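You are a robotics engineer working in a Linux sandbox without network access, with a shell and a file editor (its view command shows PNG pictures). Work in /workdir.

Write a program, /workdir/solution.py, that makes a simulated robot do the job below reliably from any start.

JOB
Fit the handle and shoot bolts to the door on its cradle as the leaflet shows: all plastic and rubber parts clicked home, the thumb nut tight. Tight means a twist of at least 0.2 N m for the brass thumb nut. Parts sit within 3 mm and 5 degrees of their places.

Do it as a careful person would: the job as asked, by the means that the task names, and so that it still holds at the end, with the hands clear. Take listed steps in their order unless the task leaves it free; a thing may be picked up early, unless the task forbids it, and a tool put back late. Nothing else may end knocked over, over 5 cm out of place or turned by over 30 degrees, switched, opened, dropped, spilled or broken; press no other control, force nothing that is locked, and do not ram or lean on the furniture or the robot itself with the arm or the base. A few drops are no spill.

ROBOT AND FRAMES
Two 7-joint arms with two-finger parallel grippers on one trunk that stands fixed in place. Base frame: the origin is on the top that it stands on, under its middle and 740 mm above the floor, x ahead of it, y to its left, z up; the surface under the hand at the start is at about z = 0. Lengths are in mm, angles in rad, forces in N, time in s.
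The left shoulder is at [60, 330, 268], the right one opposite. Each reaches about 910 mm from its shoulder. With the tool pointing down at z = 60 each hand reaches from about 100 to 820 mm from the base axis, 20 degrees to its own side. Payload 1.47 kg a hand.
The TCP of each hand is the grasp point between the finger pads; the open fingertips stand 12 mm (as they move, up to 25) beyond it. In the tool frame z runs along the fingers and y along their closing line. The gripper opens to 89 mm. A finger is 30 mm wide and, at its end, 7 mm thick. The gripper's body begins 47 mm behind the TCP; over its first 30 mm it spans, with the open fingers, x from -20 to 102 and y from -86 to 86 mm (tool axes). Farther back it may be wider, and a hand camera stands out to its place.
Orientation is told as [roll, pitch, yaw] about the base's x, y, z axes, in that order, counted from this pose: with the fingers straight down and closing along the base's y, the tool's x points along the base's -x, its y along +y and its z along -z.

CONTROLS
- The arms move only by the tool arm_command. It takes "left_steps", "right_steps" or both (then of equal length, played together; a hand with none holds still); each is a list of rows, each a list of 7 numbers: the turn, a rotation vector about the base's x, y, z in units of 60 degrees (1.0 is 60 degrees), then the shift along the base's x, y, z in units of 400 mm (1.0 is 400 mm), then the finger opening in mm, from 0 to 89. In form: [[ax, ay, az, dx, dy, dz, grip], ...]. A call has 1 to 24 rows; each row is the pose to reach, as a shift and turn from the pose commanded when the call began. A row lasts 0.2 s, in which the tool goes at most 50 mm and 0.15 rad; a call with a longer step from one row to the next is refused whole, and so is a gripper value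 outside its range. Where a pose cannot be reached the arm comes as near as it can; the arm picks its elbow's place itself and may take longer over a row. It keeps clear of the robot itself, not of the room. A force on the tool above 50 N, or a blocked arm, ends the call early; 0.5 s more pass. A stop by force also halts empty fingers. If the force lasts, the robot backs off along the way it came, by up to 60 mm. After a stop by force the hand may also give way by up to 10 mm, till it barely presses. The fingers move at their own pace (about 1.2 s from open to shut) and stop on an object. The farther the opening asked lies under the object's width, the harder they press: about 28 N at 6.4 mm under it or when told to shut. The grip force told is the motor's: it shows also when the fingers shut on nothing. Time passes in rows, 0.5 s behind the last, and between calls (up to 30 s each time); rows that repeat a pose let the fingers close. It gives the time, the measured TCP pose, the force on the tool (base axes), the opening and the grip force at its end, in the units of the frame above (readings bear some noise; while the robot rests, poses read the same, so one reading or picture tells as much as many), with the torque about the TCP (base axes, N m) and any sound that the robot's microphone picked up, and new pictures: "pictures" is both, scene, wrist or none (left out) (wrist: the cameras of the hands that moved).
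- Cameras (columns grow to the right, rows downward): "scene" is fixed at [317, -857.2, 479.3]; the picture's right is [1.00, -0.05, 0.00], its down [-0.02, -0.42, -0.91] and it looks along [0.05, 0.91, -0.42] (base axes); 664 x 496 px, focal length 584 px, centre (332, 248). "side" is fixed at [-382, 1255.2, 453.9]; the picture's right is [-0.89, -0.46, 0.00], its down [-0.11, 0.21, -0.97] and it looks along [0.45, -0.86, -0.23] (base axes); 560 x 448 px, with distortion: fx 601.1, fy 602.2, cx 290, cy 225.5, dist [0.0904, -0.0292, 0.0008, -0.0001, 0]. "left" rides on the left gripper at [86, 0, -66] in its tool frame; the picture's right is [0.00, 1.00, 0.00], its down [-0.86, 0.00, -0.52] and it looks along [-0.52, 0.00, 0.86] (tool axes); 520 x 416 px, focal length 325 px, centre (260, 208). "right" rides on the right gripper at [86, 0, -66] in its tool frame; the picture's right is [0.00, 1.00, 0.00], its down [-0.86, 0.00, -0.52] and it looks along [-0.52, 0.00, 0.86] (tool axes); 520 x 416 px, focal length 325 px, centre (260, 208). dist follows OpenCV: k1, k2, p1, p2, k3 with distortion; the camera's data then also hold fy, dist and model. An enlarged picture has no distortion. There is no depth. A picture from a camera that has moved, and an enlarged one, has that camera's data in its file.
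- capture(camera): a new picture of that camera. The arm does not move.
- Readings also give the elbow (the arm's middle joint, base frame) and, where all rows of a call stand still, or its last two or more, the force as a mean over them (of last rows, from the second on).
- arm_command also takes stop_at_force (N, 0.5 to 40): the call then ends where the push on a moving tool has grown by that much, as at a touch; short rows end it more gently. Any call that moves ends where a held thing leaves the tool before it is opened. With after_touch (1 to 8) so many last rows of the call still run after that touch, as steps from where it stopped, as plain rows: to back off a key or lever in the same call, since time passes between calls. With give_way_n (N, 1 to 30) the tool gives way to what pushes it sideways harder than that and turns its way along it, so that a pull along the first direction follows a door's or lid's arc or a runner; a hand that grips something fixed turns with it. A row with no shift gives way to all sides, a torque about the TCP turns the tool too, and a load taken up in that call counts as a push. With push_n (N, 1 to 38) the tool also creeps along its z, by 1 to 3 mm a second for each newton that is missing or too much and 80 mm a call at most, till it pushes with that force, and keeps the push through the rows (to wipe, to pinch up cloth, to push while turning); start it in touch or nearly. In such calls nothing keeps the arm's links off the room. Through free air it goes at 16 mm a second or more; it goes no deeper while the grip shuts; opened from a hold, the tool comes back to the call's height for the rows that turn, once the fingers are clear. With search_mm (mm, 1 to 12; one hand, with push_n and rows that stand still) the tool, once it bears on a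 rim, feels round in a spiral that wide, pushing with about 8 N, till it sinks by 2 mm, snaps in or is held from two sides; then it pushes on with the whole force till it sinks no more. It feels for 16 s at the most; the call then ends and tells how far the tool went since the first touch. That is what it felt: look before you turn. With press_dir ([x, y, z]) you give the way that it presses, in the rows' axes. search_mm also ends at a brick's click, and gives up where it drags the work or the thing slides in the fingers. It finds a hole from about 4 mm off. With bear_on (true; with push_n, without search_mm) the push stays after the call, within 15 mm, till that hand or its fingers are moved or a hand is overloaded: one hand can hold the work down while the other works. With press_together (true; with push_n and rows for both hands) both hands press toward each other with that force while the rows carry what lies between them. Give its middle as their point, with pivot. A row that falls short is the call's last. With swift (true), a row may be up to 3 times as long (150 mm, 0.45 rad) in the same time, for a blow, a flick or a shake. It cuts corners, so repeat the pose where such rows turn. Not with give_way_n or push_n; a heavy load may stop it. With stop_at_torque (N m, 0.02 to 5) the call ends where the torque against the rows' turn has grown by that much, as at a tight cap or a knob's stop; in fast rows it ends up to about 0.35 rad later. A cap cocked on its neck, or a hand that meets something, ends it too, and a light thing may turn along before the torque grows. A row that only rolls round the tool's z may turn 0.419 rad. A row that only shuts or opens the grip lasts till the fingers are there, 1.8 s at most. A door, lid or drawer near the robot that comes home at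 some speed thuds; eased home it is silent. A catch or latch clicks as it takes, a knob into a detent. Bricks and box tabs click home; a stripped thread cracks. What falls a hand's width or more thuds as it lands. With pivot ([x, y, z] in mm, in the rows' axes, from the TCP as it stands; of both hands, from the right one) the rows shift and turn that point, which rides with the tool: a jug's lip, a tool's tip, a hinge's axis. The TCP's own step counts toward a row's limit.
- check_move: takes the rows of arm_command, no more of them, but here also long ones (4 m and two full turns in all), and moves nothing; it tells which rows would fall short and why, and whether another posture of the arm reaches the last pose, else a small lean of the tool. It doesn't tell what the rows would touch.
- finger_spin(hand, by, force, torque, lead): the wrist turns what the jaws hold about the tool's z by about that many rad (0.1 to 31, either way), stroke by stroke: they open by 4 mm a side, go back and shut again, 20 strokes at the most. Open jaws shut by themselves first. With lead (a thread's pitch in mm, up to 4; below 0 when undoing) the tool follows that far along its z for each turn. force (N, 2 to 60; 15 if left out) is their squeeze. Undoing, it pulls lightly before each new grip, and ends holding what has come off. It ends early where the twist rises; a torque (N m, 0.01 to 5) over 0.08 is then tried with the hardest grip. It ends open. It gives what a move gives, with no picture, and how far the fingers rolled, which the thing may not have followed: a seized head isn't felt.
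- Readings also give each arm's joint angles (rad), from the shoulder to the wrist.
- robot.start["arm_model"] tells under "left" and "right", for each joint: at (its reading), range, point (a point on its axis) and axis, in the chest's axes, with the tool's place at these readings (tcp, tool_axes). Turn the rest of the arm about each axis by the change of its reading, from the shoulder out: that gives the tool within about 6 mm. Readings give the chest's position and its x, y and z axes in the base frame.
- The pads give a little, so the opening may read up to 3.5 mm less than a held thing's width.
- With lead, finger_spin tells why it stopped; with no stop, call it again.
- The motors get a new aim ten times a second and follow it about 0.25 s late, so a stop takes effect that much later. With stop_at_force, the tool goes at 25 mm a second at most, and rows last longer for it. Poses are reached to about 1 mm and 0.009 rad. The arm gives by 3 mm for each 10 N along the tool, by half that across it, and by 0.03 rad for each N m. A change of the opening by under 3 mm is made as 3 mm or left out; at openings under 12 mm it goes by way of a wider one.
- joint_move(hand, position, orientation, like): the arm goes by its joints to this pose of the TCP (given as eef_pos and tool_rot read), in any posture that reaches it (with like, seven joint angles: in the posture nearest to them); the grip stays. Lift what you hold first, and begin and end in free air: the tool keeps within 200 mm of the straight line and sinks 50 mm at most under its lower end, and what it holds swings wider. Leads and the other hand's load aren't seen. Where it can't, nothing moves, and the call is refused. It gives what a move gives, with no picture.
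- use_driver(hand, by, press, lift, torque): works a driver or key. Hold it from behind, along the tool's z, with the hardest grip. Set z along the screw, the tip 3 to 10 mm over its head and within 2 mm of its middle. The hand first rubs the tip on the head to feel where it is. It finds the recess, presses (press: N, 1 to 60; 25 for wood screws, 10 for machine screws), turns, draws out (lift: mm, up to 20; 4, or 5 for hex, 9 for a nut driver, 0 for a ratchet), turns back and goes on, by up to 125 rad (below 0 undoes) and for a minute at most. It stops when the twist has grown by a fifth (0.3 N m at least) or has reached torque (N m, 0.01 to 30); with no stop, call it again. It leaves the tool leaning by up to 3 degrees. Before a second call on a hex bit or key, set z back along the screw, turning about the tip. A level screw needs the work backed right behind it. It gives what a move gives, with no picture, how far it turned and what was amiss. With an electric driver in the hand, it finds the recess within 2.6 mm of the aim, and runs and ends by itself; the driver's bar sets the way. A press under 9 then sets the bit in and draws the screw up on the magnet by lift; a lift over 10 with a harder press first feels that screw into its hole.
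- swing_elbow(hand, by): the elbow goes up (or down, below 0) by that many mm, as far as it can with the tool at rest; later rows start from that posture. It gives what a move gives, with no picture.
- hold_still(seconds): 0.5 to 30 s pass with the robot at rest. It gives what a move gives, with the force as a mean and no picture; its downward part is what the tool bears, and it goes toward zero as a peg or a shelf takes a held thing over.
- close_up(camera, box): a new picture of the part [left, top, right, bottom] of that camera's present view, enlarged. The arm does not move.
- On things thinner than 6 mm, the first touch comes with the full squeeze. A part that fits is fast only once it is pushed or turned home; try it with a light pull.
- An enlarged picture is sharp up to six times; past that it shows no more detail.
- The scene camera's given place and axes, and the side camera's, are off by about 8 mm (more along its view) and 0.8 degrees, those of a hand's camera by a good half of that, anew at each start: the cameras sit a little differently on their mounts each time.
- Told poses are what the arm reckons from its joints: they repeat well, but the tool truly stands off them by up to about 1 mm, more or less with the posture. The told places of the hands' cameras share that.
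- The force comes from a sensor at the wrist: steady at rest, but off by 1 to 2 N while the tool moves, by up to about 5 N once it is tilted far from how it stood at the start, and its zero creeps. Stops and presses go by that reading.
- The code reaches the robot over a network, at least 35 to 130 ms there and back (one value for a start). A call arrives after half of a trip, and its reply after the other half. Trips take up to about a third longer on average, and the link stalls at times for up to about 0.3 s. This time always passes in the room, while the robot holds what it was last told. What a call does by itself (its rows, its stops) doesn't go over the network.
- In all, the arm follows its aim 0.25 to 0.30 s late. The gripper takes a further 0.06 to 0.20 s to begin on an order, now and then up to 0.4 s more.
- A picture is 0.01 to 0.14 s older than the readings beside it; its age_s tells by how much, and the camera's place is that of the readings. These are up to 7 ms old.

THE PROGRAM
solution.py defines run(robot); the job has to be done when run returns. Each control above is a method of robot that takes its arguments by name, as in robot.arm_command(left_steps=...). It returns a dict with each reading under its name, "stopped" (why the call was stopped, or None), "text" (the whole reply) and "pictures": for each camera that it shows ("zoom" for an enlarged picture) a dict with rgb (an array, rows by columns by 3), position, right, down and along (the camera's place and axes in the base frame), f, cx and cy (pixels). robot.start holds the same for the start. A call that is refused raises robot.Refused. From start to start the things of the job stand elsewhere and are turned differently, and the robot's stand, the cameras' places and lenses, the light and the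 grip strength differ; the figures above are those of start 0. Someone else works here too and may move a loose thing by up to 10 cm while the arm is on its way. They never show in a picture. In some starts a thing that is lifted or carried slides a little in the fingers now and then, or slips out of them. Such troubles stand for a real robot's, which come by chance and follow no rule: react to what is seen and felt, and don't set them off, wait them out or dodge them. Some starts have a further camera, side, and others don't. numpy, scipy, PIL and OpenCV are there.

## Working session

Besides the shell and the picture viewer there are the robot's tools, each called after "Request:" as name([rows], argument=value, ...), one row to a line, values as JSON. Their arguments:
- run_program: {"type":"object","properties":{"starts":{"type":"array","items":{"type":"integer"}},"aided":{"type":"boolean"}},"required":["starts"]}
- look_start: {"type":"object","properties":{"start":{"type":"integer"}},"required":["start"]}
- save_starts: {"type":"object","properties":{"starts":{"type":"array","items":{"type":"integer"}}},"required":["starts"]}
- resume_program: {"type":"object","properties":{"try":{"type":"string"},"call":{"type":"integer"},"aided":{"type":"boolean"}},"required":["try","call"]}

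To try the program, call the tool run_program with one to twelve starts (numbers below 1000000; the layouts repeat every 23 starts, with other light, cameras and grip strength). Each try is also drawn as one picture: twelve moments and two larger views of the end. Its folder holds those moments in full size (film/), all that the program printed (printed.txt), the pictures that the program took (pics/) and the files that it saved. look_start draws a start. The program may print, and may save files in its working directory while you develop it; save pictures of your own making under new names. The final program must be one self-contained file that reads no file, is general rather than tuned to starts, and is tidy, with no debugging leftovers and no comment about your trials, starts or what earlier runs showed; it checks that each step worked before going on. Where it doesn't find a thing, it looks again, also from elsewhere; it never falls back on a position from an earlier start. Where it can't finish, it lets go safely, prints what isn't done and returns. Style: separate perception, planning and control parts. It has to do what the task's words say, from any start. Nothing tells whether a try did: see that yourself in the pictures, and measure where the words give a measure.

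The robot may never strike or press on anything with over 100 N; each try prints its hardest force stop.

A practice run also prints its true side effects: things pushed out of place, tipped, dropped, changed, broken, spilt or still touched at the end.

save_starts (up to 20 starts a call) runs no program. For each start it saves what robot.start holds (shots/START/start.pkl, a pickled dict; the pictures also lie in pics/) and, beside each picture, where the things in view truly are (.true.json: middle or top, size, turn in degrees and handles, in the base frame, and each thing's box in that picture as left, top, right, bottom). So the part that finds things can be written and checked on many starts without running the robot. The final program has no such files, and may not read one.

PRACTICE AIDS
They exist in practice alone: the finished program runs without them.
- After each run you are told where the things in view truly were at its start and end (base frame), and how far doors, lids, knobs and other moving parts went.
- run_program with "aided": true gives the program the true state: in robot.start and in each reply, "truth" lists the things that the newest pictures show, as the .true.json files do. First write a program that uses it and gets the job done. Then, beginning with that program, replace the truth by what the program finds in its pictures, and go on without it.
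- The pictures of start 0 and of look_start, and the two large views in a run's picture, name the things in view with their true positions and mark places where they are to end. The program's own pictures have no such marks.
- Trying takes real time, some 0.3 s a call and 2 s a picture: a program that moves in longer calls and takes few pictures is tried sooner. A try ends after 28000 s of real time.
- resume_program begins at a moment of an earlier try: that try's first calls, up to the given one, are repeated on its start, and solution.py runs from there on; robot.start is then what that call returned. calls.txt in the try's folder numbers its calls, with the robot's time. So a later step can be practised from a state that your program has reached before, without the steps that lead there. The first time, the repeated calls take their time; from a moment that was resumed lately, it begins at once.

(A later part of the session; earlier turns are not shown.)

```bash
cd /workdir && wc -l src/*.py && ls dev
```

```text
   267 src/10_geometry.py
   294 src/20_shapes.py
   223 src/30_fit.py
   307 src/35_bench.py
    79 src/40_kinematics.py
   424 src/45_planner.py
   189 src/60_control.py
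   673 src/70_job.py
  2456 total
build.py
cases
cases.py
cat.py
cm.py
corr0.pkl
dump.py
e1.py
e2.py
e3.py
ed.py
lib.py
m1.py
m2.py
m3.py
m4.py
m5.py
p1.py
p2.py
p3.py
p4.py
p5.py
p6.py
phys.py
record.py
refused.py
s1.py
sheet.py
show.py
sim.py
t1.py
t2.py
t3.py
t4.py
t5.py
t6.py
t7.py
t8.py
t9.py
trace.py
truth.py
v.py
why.py
xlib.py
```

```bash
cd /workdir && sed -n 1,420p src/70_job.py
```

```text
# ======================================================================================
# The job
# ======================================================================================

class Stuck(Exception):
    """A step cannot be finished."""


class Worker:
    """Looks around the bench and moves parts on it."""

    def __init__(self, robot):
        self.rig, self.bench = Rig(robot), Bench()
        self.hands = self.rig.hands
        self.failed = []  # hands and tool poses that led to trouble
        self.board_moved = False
        self.load = None  # the hand, the part, its pose in the tool frame and its width

    def planner(self, *without):
        return Planner(self.bench, self.hands, without, self.failed)

    def others(self, part, *more):
        return self.bench.solids([part, *more]).near(part.middle, part.kind.radius + 150)

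    # ---------------------------------------------------------------- getting about

    def go(self, hand, target, alone=True):
        """Takes a hand to a pose in free air, with the other one out of its way."""
        if alone:
            self.park(self.hands[1 - hand.side])
        if self.load and self.load[0] is hand:
            _, part, held, _ = self.load
            way = self.planner(part).way(hand, target, apply(held, part.shape.points[::4]))
        else:
            way = self.planner().way(hand, target)
        if way is None:
            raise Trouble(f"there is no free way for the {hand.name} hand")
        hand.follow(*way)

    def park(self, hand):
        if not hand.parked:
            self.go(hand, self.planner().parking(hand), alone=False)
            hand.parked = True

    def face(self, point, reach, pitch, part=None, hands=None, **wishes):
        """Brings a camera to where it sees a point from so far off, and gives its hand."""
        for _ in range(3):
            choice = self.planner(part).viewpoint(hands or self.hands, np.array(point, float), reach, pitch, **wishes)
            if choice is None:
                break
            try:
                self.go(*choice)
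                return choice[0]
            except Trouble:
                self.failed.append(choice)
        raise Trouble(f"no camera can be brought to see {np.round(point)}")

    # ---------------------------------------------------------------- looking

    def sweep(self, points, height, heading=0.0):
        """Views straight down on some points, as far as they can be reached."""
        views = []
        for point in points:
            try:
                hand = self.face(point, height, 0.55, heading=heading)
                views.append(hand.overview())
            except Trouble as trouble:
                print(trouble)
        return views

    def calibrate(self, hand, door):
        """Finds how the hand's camera sits, from views of the door from several sides. Gives the door's pose."""
        for _ in range(3):
            middle, sightings, views = door[:3, 3] * (1, 1, 0), [], []
            towards = (hand.kinematics.shoulder - middle) * (1, 1, 0)
            point = middle + unit(towards) * np.clip(np.linalg.norm(towards) - 550, 0, 110)
            while len(sightings) < 4 and len(views) < 6:
                views.append(self.face(point, 330, 0.25, hands=[hand], unlike=views).look(point, 600))
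                found = find_door(views[-1], middle, 130, 130)
                if found.score > 0.38 and found.seen > 150:
                    sightings.append((views[-1], found.pose))
            if len(sightings) >= 3:
                hand.correction, door, spread = mount_correction(sightings)
                if spread < 1.6:
                    return door
        raise Stuck(f"the {hand.name} camera could not be calibrated")

    def explore(self):
        """Finds the door, calibrates the cameras on it, and maps the bench around it."""
        bench = self.bench
        for hand in self.hands:
            self.park(hand)
        views = []
        for y, heading in ((-150, 0), (200, 0), (-500, 0), (0, PI), (-350, PI), (450, 0), (-750, 0)):
            views += self.sweep([(350, y, 0)], 520, heading)
            found = find_door(views[-1], (440, y, 0), 200, 400) if views else Fit(None, 0, 0)
            if found.score > 0.38 and found.seen > 200:
                break
        else:
            raise Stuck("the door was not found")
        door = found.pose
        for hand in self.hands[::-1]:
            hand.jaws(0)
            door = self.calibrate(hand, door)
            own = [y for y in door[1, 3] + np.array([50, -210, -470, 310]) if (y > 40) == (hand.side == 0)]
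            views += self.sweep([(330, y, 0) for y in own if abs(y - views[0].eye[1]) > 60], 520)
        for view in views:
            view.pose = view.told @ min(self.hands, key=lambda hand: hand.name != view.camera).correction
        bench.door = bench.add(DOOR, door)
        for attempt in range(3):
            found = find_flat(CRADLE, views, (280, door[1, 3], 0), 110, 150, (-0.05, 0, 0.05), bench.door.solids)
            if found.score > 0.3:
                break
            views += self.sweep([(250, door[1, 3] + 200 * attempt - 100, 0)], 420, PI)
        else:
            raise Stuck("the cradle was not found")
        bench.cradle = bench.add(CRADLE, found.pose)
        bench.find_fixtures(views)
        bench.scan(views, KINDS)

    def see_board(self):
        """Looks again where the kit board lies, if it may have been dragged."""
        board, moved, self.board_moved = self.bench.board, self.board_moved, False
        if moved:
            views = self.sweep([board.middle], 340)
            yaws = yaw_of(board.pose) + np.array([-0.06, 0, 0.06])
            found = find_flat(BOARD, views, board.middle, 24, 24, yaws, self.bench.solids([board]), cell=2.0)
            if found.score > 0.3:
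                board.pose = found.pose

    def searches(self, kind):
        """Looks for a kind of part in ever more thorough ways, pausing after each."""
        x, y, _ = self.bench.cradle.pose[:3, 3]
        for height, heading, xs, ys, thorough in (
                (520, PI, [350], (40, -220, -480, 300), False),
                (280, 0, [x], (-110, 110), True),
                (360, PI / 2, [170, 480], (-450, -230, -10, 210, 400), True),
                (360, -PI / 2, [120, 340, 560], (-520, -310, -100, 110, 320), True)):
            for point in itertools.product(xs, np.add(ys, y), [0]):
                self.bench.scan(self.sweep([point], height, heading), [kind], thorough)
                yield

    def inspect(self, part):
        """Looks at a part from close by and notes its pose; tells whether it is there."""
        kind, middle, others = part.kind, part.middle, self.others(part)
        reach, width, radius = 190 + kind.radius, 2 * kind.radius + 60, min(kind.radius, 25)
        headings = [wrap(yaw_of(part.pose) + PI / 2, PI) + a for a in (0, PI)] if kind is BOLT else [None, None]
        hand = self.face(middle, reach, 0.25, part, radius=radius, heading=headings[0])
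        views = [hand.look(middle, width)]
        found = pose_from_one(kind, part.pose, views[0], others)
        doubtful = part.failures or (kind is BOLT and middle[2] > CRADLE_TOP)
        if doubtful or found.score * outline_share(kind, found.pose, views[0], others) < 0.5:
            hints = [found.pose, part.pose] if found.score > 0.45 else [part.pose, found.pose]
            hand = self.face(middle, reach, 0.1, part, radius=radius, unlike=views, heading=headings[1])
            views.append(hand.look(middle, width))
            found = pose_from_two(kind, hints, views, others)
            share = np.mean([outline_share(kind, found.pose, view, others) for view in views])
            if found.score * max(share, 0.55) < 0.3 or share < 0.22 or found.seen < 70:
                self.bench.dismiss(part)
                self.bench.scan([hand.overview()], [kind])
                return False
        part.pose, part.views, part.score = found.pose, views, 1.0
        self.bench.drop_doubles(part)
        return True

    def find(self, kind, near):
        """A loose part of a kind, seen from close by. One that is near a point comes first."""
        searches = self.searches(kind)
        for _ in range(60):
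            parts = self.bench.loose([kind])
            if parts:
                part = min(parts, key=lambda p: (np.linalg.norm(p.middle - near) > 30, p.failures // 2, not p.views))
                if part.views or self.inspect(part):
                    return part
            elif next(searches, "none left") == "none left":
                break
        raise Stuck(f"no {kind.name} was found")

    # ---------------------------------------------------------------- handling

    def check_load(self):
        hand, part, held, width = self.load
        part.pose = hand.pose @ held
        if not hand.holds(width):
            raise Trouble(f"the fingers don't hold the {part.kind.name} as they should")

    def pick(self, part, grip):
        """Takes a part and lifts it a little. Tells False if a light pull shows that it is fast."""
        hand, kind = grip.hand, part.kind
        self.go(hand, shifted(grip.tool, HEADROOM * Z))
        hand.jaws(grip.opening)
        view, part.views = hand.look(part.middle, 2 * kind.radius + 40), []
        found = fit(kind.shape, grip.part, [view], RESTING, (4, 2, 1, 0.5), self.others(part))
        if found.score < 0.35 or kind.misfit(found.pose, grip.part) > 4:
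            raise Trouble(f"the {kind.name} is not where it was seen")
        held = inverse(grip.tool) @ grip.part
        tool = found.pose @ inverse(held)
        closing = tool[:3, 1]
        if abs(closing[2]) > 0.15:
            hand.move(shifted(tool, 15 * unit(Z - closing[2] * closing)), stride=5, stop_at_force=5)
        hand.move(tool, stride=5, stop_at_force=5)
        if distance(hand.pose, tool) > 2.5:
            raise Trouble(f"the fingers met something on their way to the {kind.name}")
        hand.jaws(0)
        if not hand.holds(grip.width):
            hand.jaws(grip.opening)
            raise Trouble(f"the fingers did not shut on the {kind.name} as they should")
        offset = apply(inverse(hand.pose), tool[:3, 3]) * (1, 0, 1)
        self.load = hand, part, shifted(held, offset), grip.width
        if self.bench.door.solids.clearance(part.middle[None])[0] < 40 and part.middle[2] > CRADLE_TOP:
            for _ in range(3):
                hand.move(shifted(tool, 9 * Z), stride=2, stop_at_force=4)
                if hand.pose[2, 3] > tool[2, 3] + 4:
                    break
            else:
                self.let_go(grip.opening)
                return False
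        hand.rise(30)
        self.check_load()
        return True

    def let_go(self, opening):
        hand, part, held, _ = self.load
        part.pose, self.load = hand.pose @ held, None
        hand.jaws(opening)
        hand.rise(HEADROOM)

    def hover(self, grip, berths):
        """Carries the load over its berth and looks how it sits in the fingers.

        Where it has slid, another way to place it is planned. Gives the grip and the view.
        """
        hand, part, held, width = self.load
        planner = self.planner(part)
        for _ in range(4):
            below = planner.coarse.room_at([grip.part], part.shape.points[::4])[0, 0]
            self.go(hand, shifted(grip.tool, (max(-below, 0) + 24) * Z))
            self.check_load()
            view = hand.look((part.middle + apply(grip.part, part.kind.middle)) / 2, 2 * part.kind.radius + 70)
            found = pose_in_hand(part.kind, part.pose, hand.pose, view)
            slid = part.kind.misfit(found.pose, part.pose) > part.kind.tolerance
            held = inverse(hand.pose) @ found.pose
            self.load = hand, part, held, width
            self.check_load()
            if not slid:
                return grip, view
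            grip = (planner.placement(hand, part.kind, held, width, [grip.berth, *berths])
                    or planner.placement_aside(hand, part, held, width))
            if grip is None:
                break
        raise Trouble(f"the {part.kind.name} has slid in the fingers")

    def seat_in_sight(self, part, seat, anchor, views):
        """A part's seat as some views show it. A shoot bolt's tip is aimed at its notch in the door's wall."""
        seen = seat_as_seen(seat, anchor, views, self.others(part, anchor) + part.solids)
        if part.kind is not BOLT:
            return seen
        door = self.bench.door
        notch = seat_as_seen(seat @ at(180), door, views, self.others(part, door) + part.solids)
        return pose(align(seen[:3, 0], (notch - seen)[:3, 3]) @ seen[:3, :3], seen[:3, 3])

    def lower(self, hand, target, grip):
        """Lowers the load till it is home or nearly. Where it catches, the hand yields, then feels for the hole."""
        bottom = target[2, 3] - min(grip.berth.release + 1, grip.room - 0.3)
        hand.move(shifted(target, (hand.pose[2, 3] - target[2, 3]) * Z), rest=1)
        hand.move(shifted(target, (bottom - target[2, 3]) * Z), stride=4.5, stop_at_force=3)
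        for push in ({"push_n": 6, "give_way_n": 1.5}, *[{"push_n": 8, "search_mm": 3}] * 3):
            height = hand.pose[2, 3] - target[2, 3]
            if height < 1.6 or grip.berth.anchor is None or distance(hand.pose, shifted(target, height * Z)) > 6:
                break
            self.board_moved |= grip.berth.anchor is self.bench.board
            hand.bear_down(4, **push)
            hand.change_push(-max(hand.force[2], 0))
            self.check_load()
            if hand.pose[2, 3] > target[2, 3] + 1.6:
                hand.move(shifted(hand.pose, (bottom - hand.pose[2, 3]) * Z), stride=4.5, stop_at_force=3)
        return hand.pose[2, 3] < target[2, 3] + 1.6 or grip.berth.anchor is None

    def place(self, grip, berths=()):
        """Puts the load down at a berth, lets go and looks whether it is there."""
        hand, part = self.load[:2]
        for _ in range(2):
            grip, view = self.hover(grip, berths)
            berth, seat = grip.berth, grip.part
            if berth.anchor:
                seat = self.seat_in_sight(part, seat, berth.anchor, [view])
            held = self.load[2]
            if not part.kind.folds:
                seat = pose(align((grip.tool @ held)[:3, 2], seat[:3, 2]) @ (grip.tool @ held)[:3, :3], seat[:3, 3])
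            if self.lower(hand, seat @ inverse(held), grip):
                break
            hand.rise(25)
        else:
            raise Trouble(f"the {part.kind.name} did not go into its place")
        self.let_go(grip.opening)
        lying = shifted(seat, (berth.perch - berth.release) * Z)
        view = hand.look(apply(lying, part.kind.middle), 2 * part.kind.radius + 50)
        found = fit(part.shape, lying, [view], (0.02, 0.02, 0.1, 2, 2, 0.5), (2.5, 1.2, 0.6), self.others(part))
        part.pose, part.failures = lying, 0
        if found.score > 0.42 and part.kind.misfit(found.pose, lying) < 5:
            part.pose, part.views = found.pose, [view] * (part.kind is not BOLT)

    def carry(self, part, seats=()):
        """Takes a part one stage towards the first of some seats, or aside. Tells False if it proves to be fast."""
        self.see_board()
        planner = self.planner(part)
        _, first, second = planner.journey(part, seats)
        if first is None or part.failures % 4 == 3:
            part.failures += 1
            self.make_room(part, seats)
            return True
        grip = first
        try:
            if not self.pick(part, first):
                return False
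            grip = second
            self.place(second, [*seats, *planner.stands(part.kind)])
        except Trouble:
            self.failed.append((grip.hand, grip.tool))
            part.failures += 1
            self.recover(grip.hand)
            raise
        return True

    def recover(self, hand):
        """Frees a hand after trouble, setting down what it holds on a free spot."""
        hand.rise(30)
        if not self.load:
            return
        _, part, held, _ = self.load
        part.pose = hand.pose @ held
        if hand.gap < 1.5:
            self.load = None
            part.pose = shifted(part.pose, (self.others(part).level_under(part.middle) + 8 - part.middle[2]) * Z)
            return
        for _ in range(3):
            grip = self.planner(part).placement_aside(hand, part, held, hand.gap + 2)
            try:
                if grip:
                    self.go(hand, shifted(grip.tool, 40 * Z))
                break
            except Trouble:
                self.failed.append((hand, grip.tool))
        hand.move(shifted(hand.pose, -hand.pose[2, 3] * Z), stride=5, stop_at_force=3)
        self.let_go(min(hand.gap + 12, 89))

    def shove(self, part):
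        """Pushes a part to where it lies more freely; tells whether there was a way to."""
        choice = self.planner(part).shove(part)
        if choice is None:
            return False
        hand, tool, shift = choice
        try:
            self.go(hand, shifted(tool, HEADROOM * Z))
            hand.jaws(0)
            hand.reach(tool, stride=5, stop_at_force=5)
            hand.move(shifted(tool, shift + 3 * unit(shift)), stride=5, stop_at_force=6)
            part.pose = shifted(part.pose, (hand.pose - tool)[:3, 3] * (1, 1, 0))
            hand.move(shifted(hand.pose, -3 * unit(shift)))
        except Trouble:
            self.failed.append((hand, tool))
            raise
        finally:
            part.views = []
            hand.rise(HEADROOM)
        return True

    def make_room(self, part, seats):
        """Helps a part that can't be taken: by moving aside a loose part near it or its goal, or by pushing it."""
        if part.failures == 1:
            part.views = []
            return
        places = np.array([part.middle] + [apply(seat.pose, part.kind.middle) for seat in seats[:1]])
        spans = {other: np.linalg.norm(places - other.middle, axis=1).min() - other.kind.radius
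                 for other in self.bench.loose() if other is not part and other.failures < 2}
        other = min(spans, key=spans.get, default=None)
        near = other is not None and spans[other] < 70
        if near and (other.views or self.inspect(other)):
            if self.planner(other).journey(other)[1]:
                self.carry(other)
                other.failures += 1
                return
            other.failures += 2
        if not self.shove(part) and not (near and self.shove(other)):
            part.views = []
            raise Trouble(f"no way was found to take the {part.kind.name}")


class Fitter(Worker):
    """Does the leaflet's steps."""

    CARE = 10.0

    def attempts(self, count, what):
        for _ in range(count):
            yield
        raise Stuck(f"{what} failed again and again")

    def seat(self, x, y, z, release, anchor, perch=0.0, yaw=0.0):
        """A berth given in the frame of the door."""
        return Berth(self.bench.door.pose @ at(x, y, z, yaw), release, self.CARE, anchor, perch)

    def seat_under(self, part, berth):
        """A berth's pose as the views of a part show it, if they show the part at home or perched there."""
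        kind = part.kind
        if np.linalg.norm(part.middle - apply(berth.pose, kind.middle)) > 15:
            return None
        seat = self.seat_in_sight(part, berth.pose, berth.anchor, part.views)
        sight = part.middle - part.views[0].eye  # a single view doesn't tell how far off the part is
        for height in (0, berth.perch):
            rise = np.clip(apply(seat, kind.middle)[2] + height - part.middle[2], -2.5, 2.5) * (len(part.views) == 1)
            if kind.misfit(shifted(part.pose, rise * sight / sight[2]), shifted(seat, height * Z)) < kind.tolerance:
                return seat
        return None

    def fit_part(self, kind, seats, fasten):
        """Brings a part to the first of some seats and makes it fast there; gives the seat that it has filled."""
        tries = 0
        for _ in self.attempts(24, f"fitting a {kind.name}"):
            try:
```

```bash
cd /workdir && sed -n 420,673p src/70_job.py
```

```text
            try:
                part, fast = self.find(kind, apply(seats[0].pose, kind.middle)), False
                berth = min(seats, key=lambda berth: distance(berth.pose, part.pose))
                seat = self.seat_under(part, berth)
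                if seat is None or berth is not seats[0] or tries >= 2:
                    self.rig.clicked, tries = False, 0
                    fast = not self.carry(part, seats) and seat is not None
                    if not fast:
                        continue
                tries += 1
                if fasten is None or fasten(part, berth._replace(pose=seat)) or (fast and kind is not NUT):
                    part.loose, part.pose = False, part.pose if kind is CRANK else kind.twin(seat, part.pose)
                    return berth
                part.views = []
            except Trouble as trouble:
                print(trouble)

    def fit_parts(self, kind, seats, fasten=None):
        """Fills some seats in their order. Those that are still free can hold a part while it is gripped anew."""
        while seats:
            filled = self.fit_part(kind, seats, fasten)
            seats = [berth for berth in seats if berth is not filled]

    def bring_tips(self, part, point, gap, opening, leans):
        """Brings the fingertips over a point of a seated part. Gives the hand and the pose that touches it."""
        choice = self.planner(part).touch(point, gap, opening - gap, leans)
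        if choice is None:
            raise Trouble(f"the fingers can't get at the {part.kind.name}")
        hand, tool = choice
        try:
            self.go(hand, shifted(tool, HEADROOM * Z))
        except Trouble:
            self.failed.append(choice)
            raise
        hand.jaws(opening)
        return choice

    def press(self, part, berth):
        """Presses a part home with the fingertips; tells whether it clicked."""
        point = apply(berth.pose, part.shape.solids.corners[:, 2].max() * Z)
        gap = 15.0 if part.kind is BUSH else 0.0
        hand, tool = self.bring_tips(part, point, gap, gap, np.radians((0,) if gap else (0, 8, -8, 16, -16)))
        hand.move(shifted(tool, (berth.perch + 3.5) * Z), stride=5, stop_at_force=5)
        if distance(hand.pose, tool) < berth.perch + 6:
            hand.bear_down(8, push_n=37, give_way_n=2)
            if not self.rig.clicked:
                hand.change_push(43 - max(hand.force[2], 35))
            hand.change_push(-max(hand.force[2], 0))
        hand.rise(HEADROOM)
        if not self.rig.clicked:
            self.failed.append((hand, tool))
        return self.rig.clicked

    def tighten(self, nut, berth):
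        """Runs the nut down the stud; tells whether it then resists a twist of over 0.2 N m."""
        lowest = berth.pose[2, 3] + 4
        hand, tool = self.bring_tips(nut, np.r_[nut.pose[:2, 3], max(nut.pose[2, 3] + 4, lowest)], 24.8, 38.0, [0.0])
        hand.reach(tool, stride=5, stop_at_force=5)
        twist = 0.0
        for _ in range(7):
            reply = self.rig.call("finger_spin", hand=hand.name, by=31, force=20, torque=0.27, lead=1)
            hand.opening = hand.gap
            hand.move(shifted(hand.pose, max(lowest + fingertip(24.8) - hand.pose[2, 3], 0) * Z))
            if reply["stopped"] and "twist" in reply["stopped"]:
                twist = self.try_twist(hand)
                if twist > 0.215:
                    break
        hand.rise(60)
        view = hand.look(apply(berth.pose, NUT.middle), 70)
        seat = seat_as_seen(berth.pose, self.bench.fitted(CRANK)[0], [view], self.others(nut, *self.bench.fitted(CRANK)))
        found = fit(NUT.shape, seat, [view], (0.01, 0.01, 0.01, 0.3, 0.3, 4), (4, 2, 1, 0.5), self.others(nut))
        nut.pose = found.pose
        print(f"the thumb nut resists {twist:.2f} N m, {found.pose[2, 3] - seat[2, 3]:.1f} mm above its seat")
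        return twist > 0.215 and found.pose[2, 3] - seat[2, 3] < 2.5

    def try_twist(self, hand):
        """Turns the nut on with the hardest grip, and gives the largest twist that it resisted."""
        opening, twists = hand.opening, []
        hand.jaws(0)
        rest = hand.twist
        for _ in range(4):
            self.rig.play({hand: [hand.pose @ at(yaw=0.012 * k) for k in (1, 2, 2)]})
            twists.append(abs(hand.twist - rest))
            if twists[-1] > 0.25:
                break
        hand.jaws(opening)
        return max(twists)

    # ---------------------------------------------------------------- the door

    def clear_cradle(self):
        """Moves aside the loose parts that lie on the cradle or in the door, or close to where the door is held."""
        bench = self.bench
        bench.scan(self.sweep([bench.cradle.pose[:3, 3]], 400), SMALL_KINDS)
        for _ in self.attempts(20, "clearing the cradle"):
            parts = [part for part in bench.loose() for thing in (bench.cradle, bench.door)
                     if np.all(np.abs(apply(inverse(thing.pose), part.middle)[:2]) < (76, 196))]
            if not parts:
                return
            try:
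                if parts[0].views or self.inspect(parts[0]):
                    self.carry(parts[0])
            except Trouble as trouble:
                print(trouble)

    def see_door(self):
        """The door's pose, from above its last known place."""
        bench, door = self.bench, self.bench.door
        others = bench.solids([door])
        for heading in (0, PI, PI / 2):
            views = self.sweep([door.pose[:3, 3]], 420, heading)
            poses = [door.pose, bench.cradle.pose @ at(z=CRADLE_TOP)]
            poses += [find_door(view, door.pose[:3, 3], 130, 130).pose for view in views]
            found = best_fit(DOOR, poses, views, (0.05, 0.05, 0.05, 6, 6, 3), (6, 3, 1.5, 0.8), others)
            if found.score > 0.36 and found.seen > 200:
                return found.pose
        raise Stuck("the door is lost from sight")

    def move_both(self, grips, door, **options):
        return self.rig.move({hand: door @ grip for hand, grip in grips.items()}, **options)

    def set_jaws(self, opening):
        for hand in self.hands:
            hand.opening = opening
        self.rig.play({hand: [hand.pose] for hand in self.hands})

    def holds_door(self):
        return all(0.7 < hand.gap < 5 for hand in self.hands)

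    def carry_door(self, seat):
        """Lifts the door with both hands and lowers it over the spindle."""
        door = self.bench.door
        grips = self.planner(door).door_grips(door.pose, seat)
        if grips is None:
            raise Trouble("no way was found to hold the door")
        order = sorted(self.hands, key=lambda hand: hand.parked)
        for hand in order:
            self.go(hand, shifted(door.pose @ grips[hand], 60 * Z), alone=False)
        self.set_jaws(18)
        targets = {}
        for hand in self.hands:
            found = fit(DOOR, door.pose, [hand.look(apply(hand.pose, (0, 0, 70)), 300)],
                        (0.003, 0.003, 0.01, 3, 3, 0.5), (4, 2, 1, 0.5), self.bench.solids([door]))
            if found.score < 0.3 or distance(found.pose @ grips[hand], door.pose @ grips[hand]) > 5:
                raise Trouble("the door is not where it was seen")
            targets[hand] = shifted(door.pose @ grips[hand], (found.pose @ grips[hand] - door.pose @ grips[hand])[:3, 3])
        try:
            if self.rig.move(targets, stride=5, stop_at_force=6):
                raise Trouble("the fingers met something on their way to the door")
            self.set_jaws(0)
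            grips = {hand: inverse(door.pose) @ hand.pose for hand in self.hands}
            for waypoint in (shifted(door.pose, 12 * Z), shifted(door.pose, (112 - door.pose[2, 3]) * Z),
                             shifted(seat, 60 * Z)):
                if not self.holds_door() or self.move_both(grips, waypoint, stride=25):
                    raise Trouble("the door is not held as it should be")
                door.pose = waypoint
            views = [hand.look(apply(hand.pose, (0, 0, 30)), 300) for hand in self.hands]
            found = fit(DOOR, door.pose, views, (0.02, 0.02, 0.02, 3, 3, 3), (6, 3, 1.5, 0.8))
            if found.score > 0.35 and np.abs(apply(found.pose, DOOR.points) - apply(door.pose, DOOR.points)).max() > 2.5:
                grips = {hand: inverse(found.pose) @ hand.pose for hand in self.hands}
                self.move_both(grips, door.pose, stride=10)
            for _ in range(2):
                self.move_both(grips, shifted(seat, -1.0 * Z), stride=4.5, stop_at_force=8)
            door.pose = seat
        except Trouble:
            if any(hand.gap < 5 for hand in self.hands):
                self.rig.move({hand: shifted(hand.pose, (30 - hand.pose[2, 3]) * Z) for hand in self.hands},
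                              stride=5, stop_at_force=6)
            raise
        finally:
            self.set_jaws(18)
            self.rig.move({hand: shifted(hand.pose, 70 * Z) for hand in self.hands}, stride=30)

    def lay_door(self):
        door, seat = self.bench.door, self.bench.cradle.pose @ at(z=CRADLE_TOP)
        self.clear_cradle()
        for _ in self.attempts(6, "laying the door on the cradle"):
            door.pose = self.see_door()
            if np.abs(apply(door.pose, DOOR.points) - apply(seat, DOOR.points)).max() < 3.5:
                door.pose = seat
                return
            try:
                self.carry_door(seat)
            except Trouble as trouble:
                print(trouble)

    # ---------------------------------------------------------------- the steps

    def steps(self):
        """The leaflet's steps in their order, each with what does it."""
        bench = self.bench

        def last(kind):
            return bench.fitted(kind)[-1]

        def pin(side):
            x, y, _ = apply(inverse(bench.door.pose) @ CRANK.twin(last(CRANK).pose, bench.door.pose), (20 * side, 0, 0))
            return x, y

        def handle():
            seat = bench.cradle.pose @ at(SPINDLE_X, 0, CRADLE_FLOOR, -PI / 2)
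            self.clear_cradle()
            self.fit_parts(HANDLE, [Berth(seat, 0.5, self.CARE, bench.cradle)])

        def bolts():
            for side in (-1, 1):
                x, y = pin(side)
                yaw = np.arctan2(-180 * side - y, SPINDLE_X + 20 * side - x)
                self.fit_parts(BOLT, [self.seat(x, y, BOSS_TOP, 4, last(CRANK), yaw=yaw)])

        def lay(kind, z, release, anchor):
            self.fit_parts(kind, [self.seat(*hub, z, release, anchor)])

        def click(kind, places, z, anchor):
            self.fit_parts(kind, [self.seat(*place, z, 2.5, anchor, perch=1.7) for place in places], self.press)

        def nut():
            self.fit_parts(NUT, [self.seat(*hub, 33, 6.5, last(WASHER), perch=6)], self.tighten)

        hub = (SPINDLE_X, 0)
        return [("look at the bench", self.explore),
                ("put the handle into its nest", handle),
                ("lay the door on the cradle", self.lay_door),
                ("click the bush home", lambda: click(BUSH, [hub], 6, last(HANDLE))),
                ("put the crank on the spindle", lambda: lay(CRANK, 14, 0.5, last(HANDLE))),
                ("put the shoot bolts on their pins", bolts),
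                ("click the clips home", lambda: click(CLIP, [pin(-1), pin(1)], 22, last(CRANK))),
                ("click the bolt guides home", lambda: click(GUIDE, GUIDE_BOSSES, BOSS_TOP, bench.door)),
                ("put the washer on", lambda: lay(WASHER, 30, 1, last(CRANK))),
                ("tighten the thumb nut", nut),
                ("click the buffers home", lambda: click(BUFFER, BUFFER_BOSSES, 12, bench.door))]

    def work(self):
        """Does the steps; gives those that are not done."""
        steps = self.steps()
        try:
            while steps:
                steps[0][1]()
                print("done:", steps.pop(0)[0])
        except (Stuck, Trouble) as trouble:
            print(trouble)
        for hand in self.hands:
            try:
                if self.load and self.load[0] is hand:
                    self.recover(hand)
                self.park(hand)
            except Trouble as trouble:
                print(trouble)
        return [name for name, _ in steps]


def run(robot):
    undone = Fitter(robot).work()
    print("NOT DONE: " + "; ".join(undone) if undone else "All steps are done.")
```

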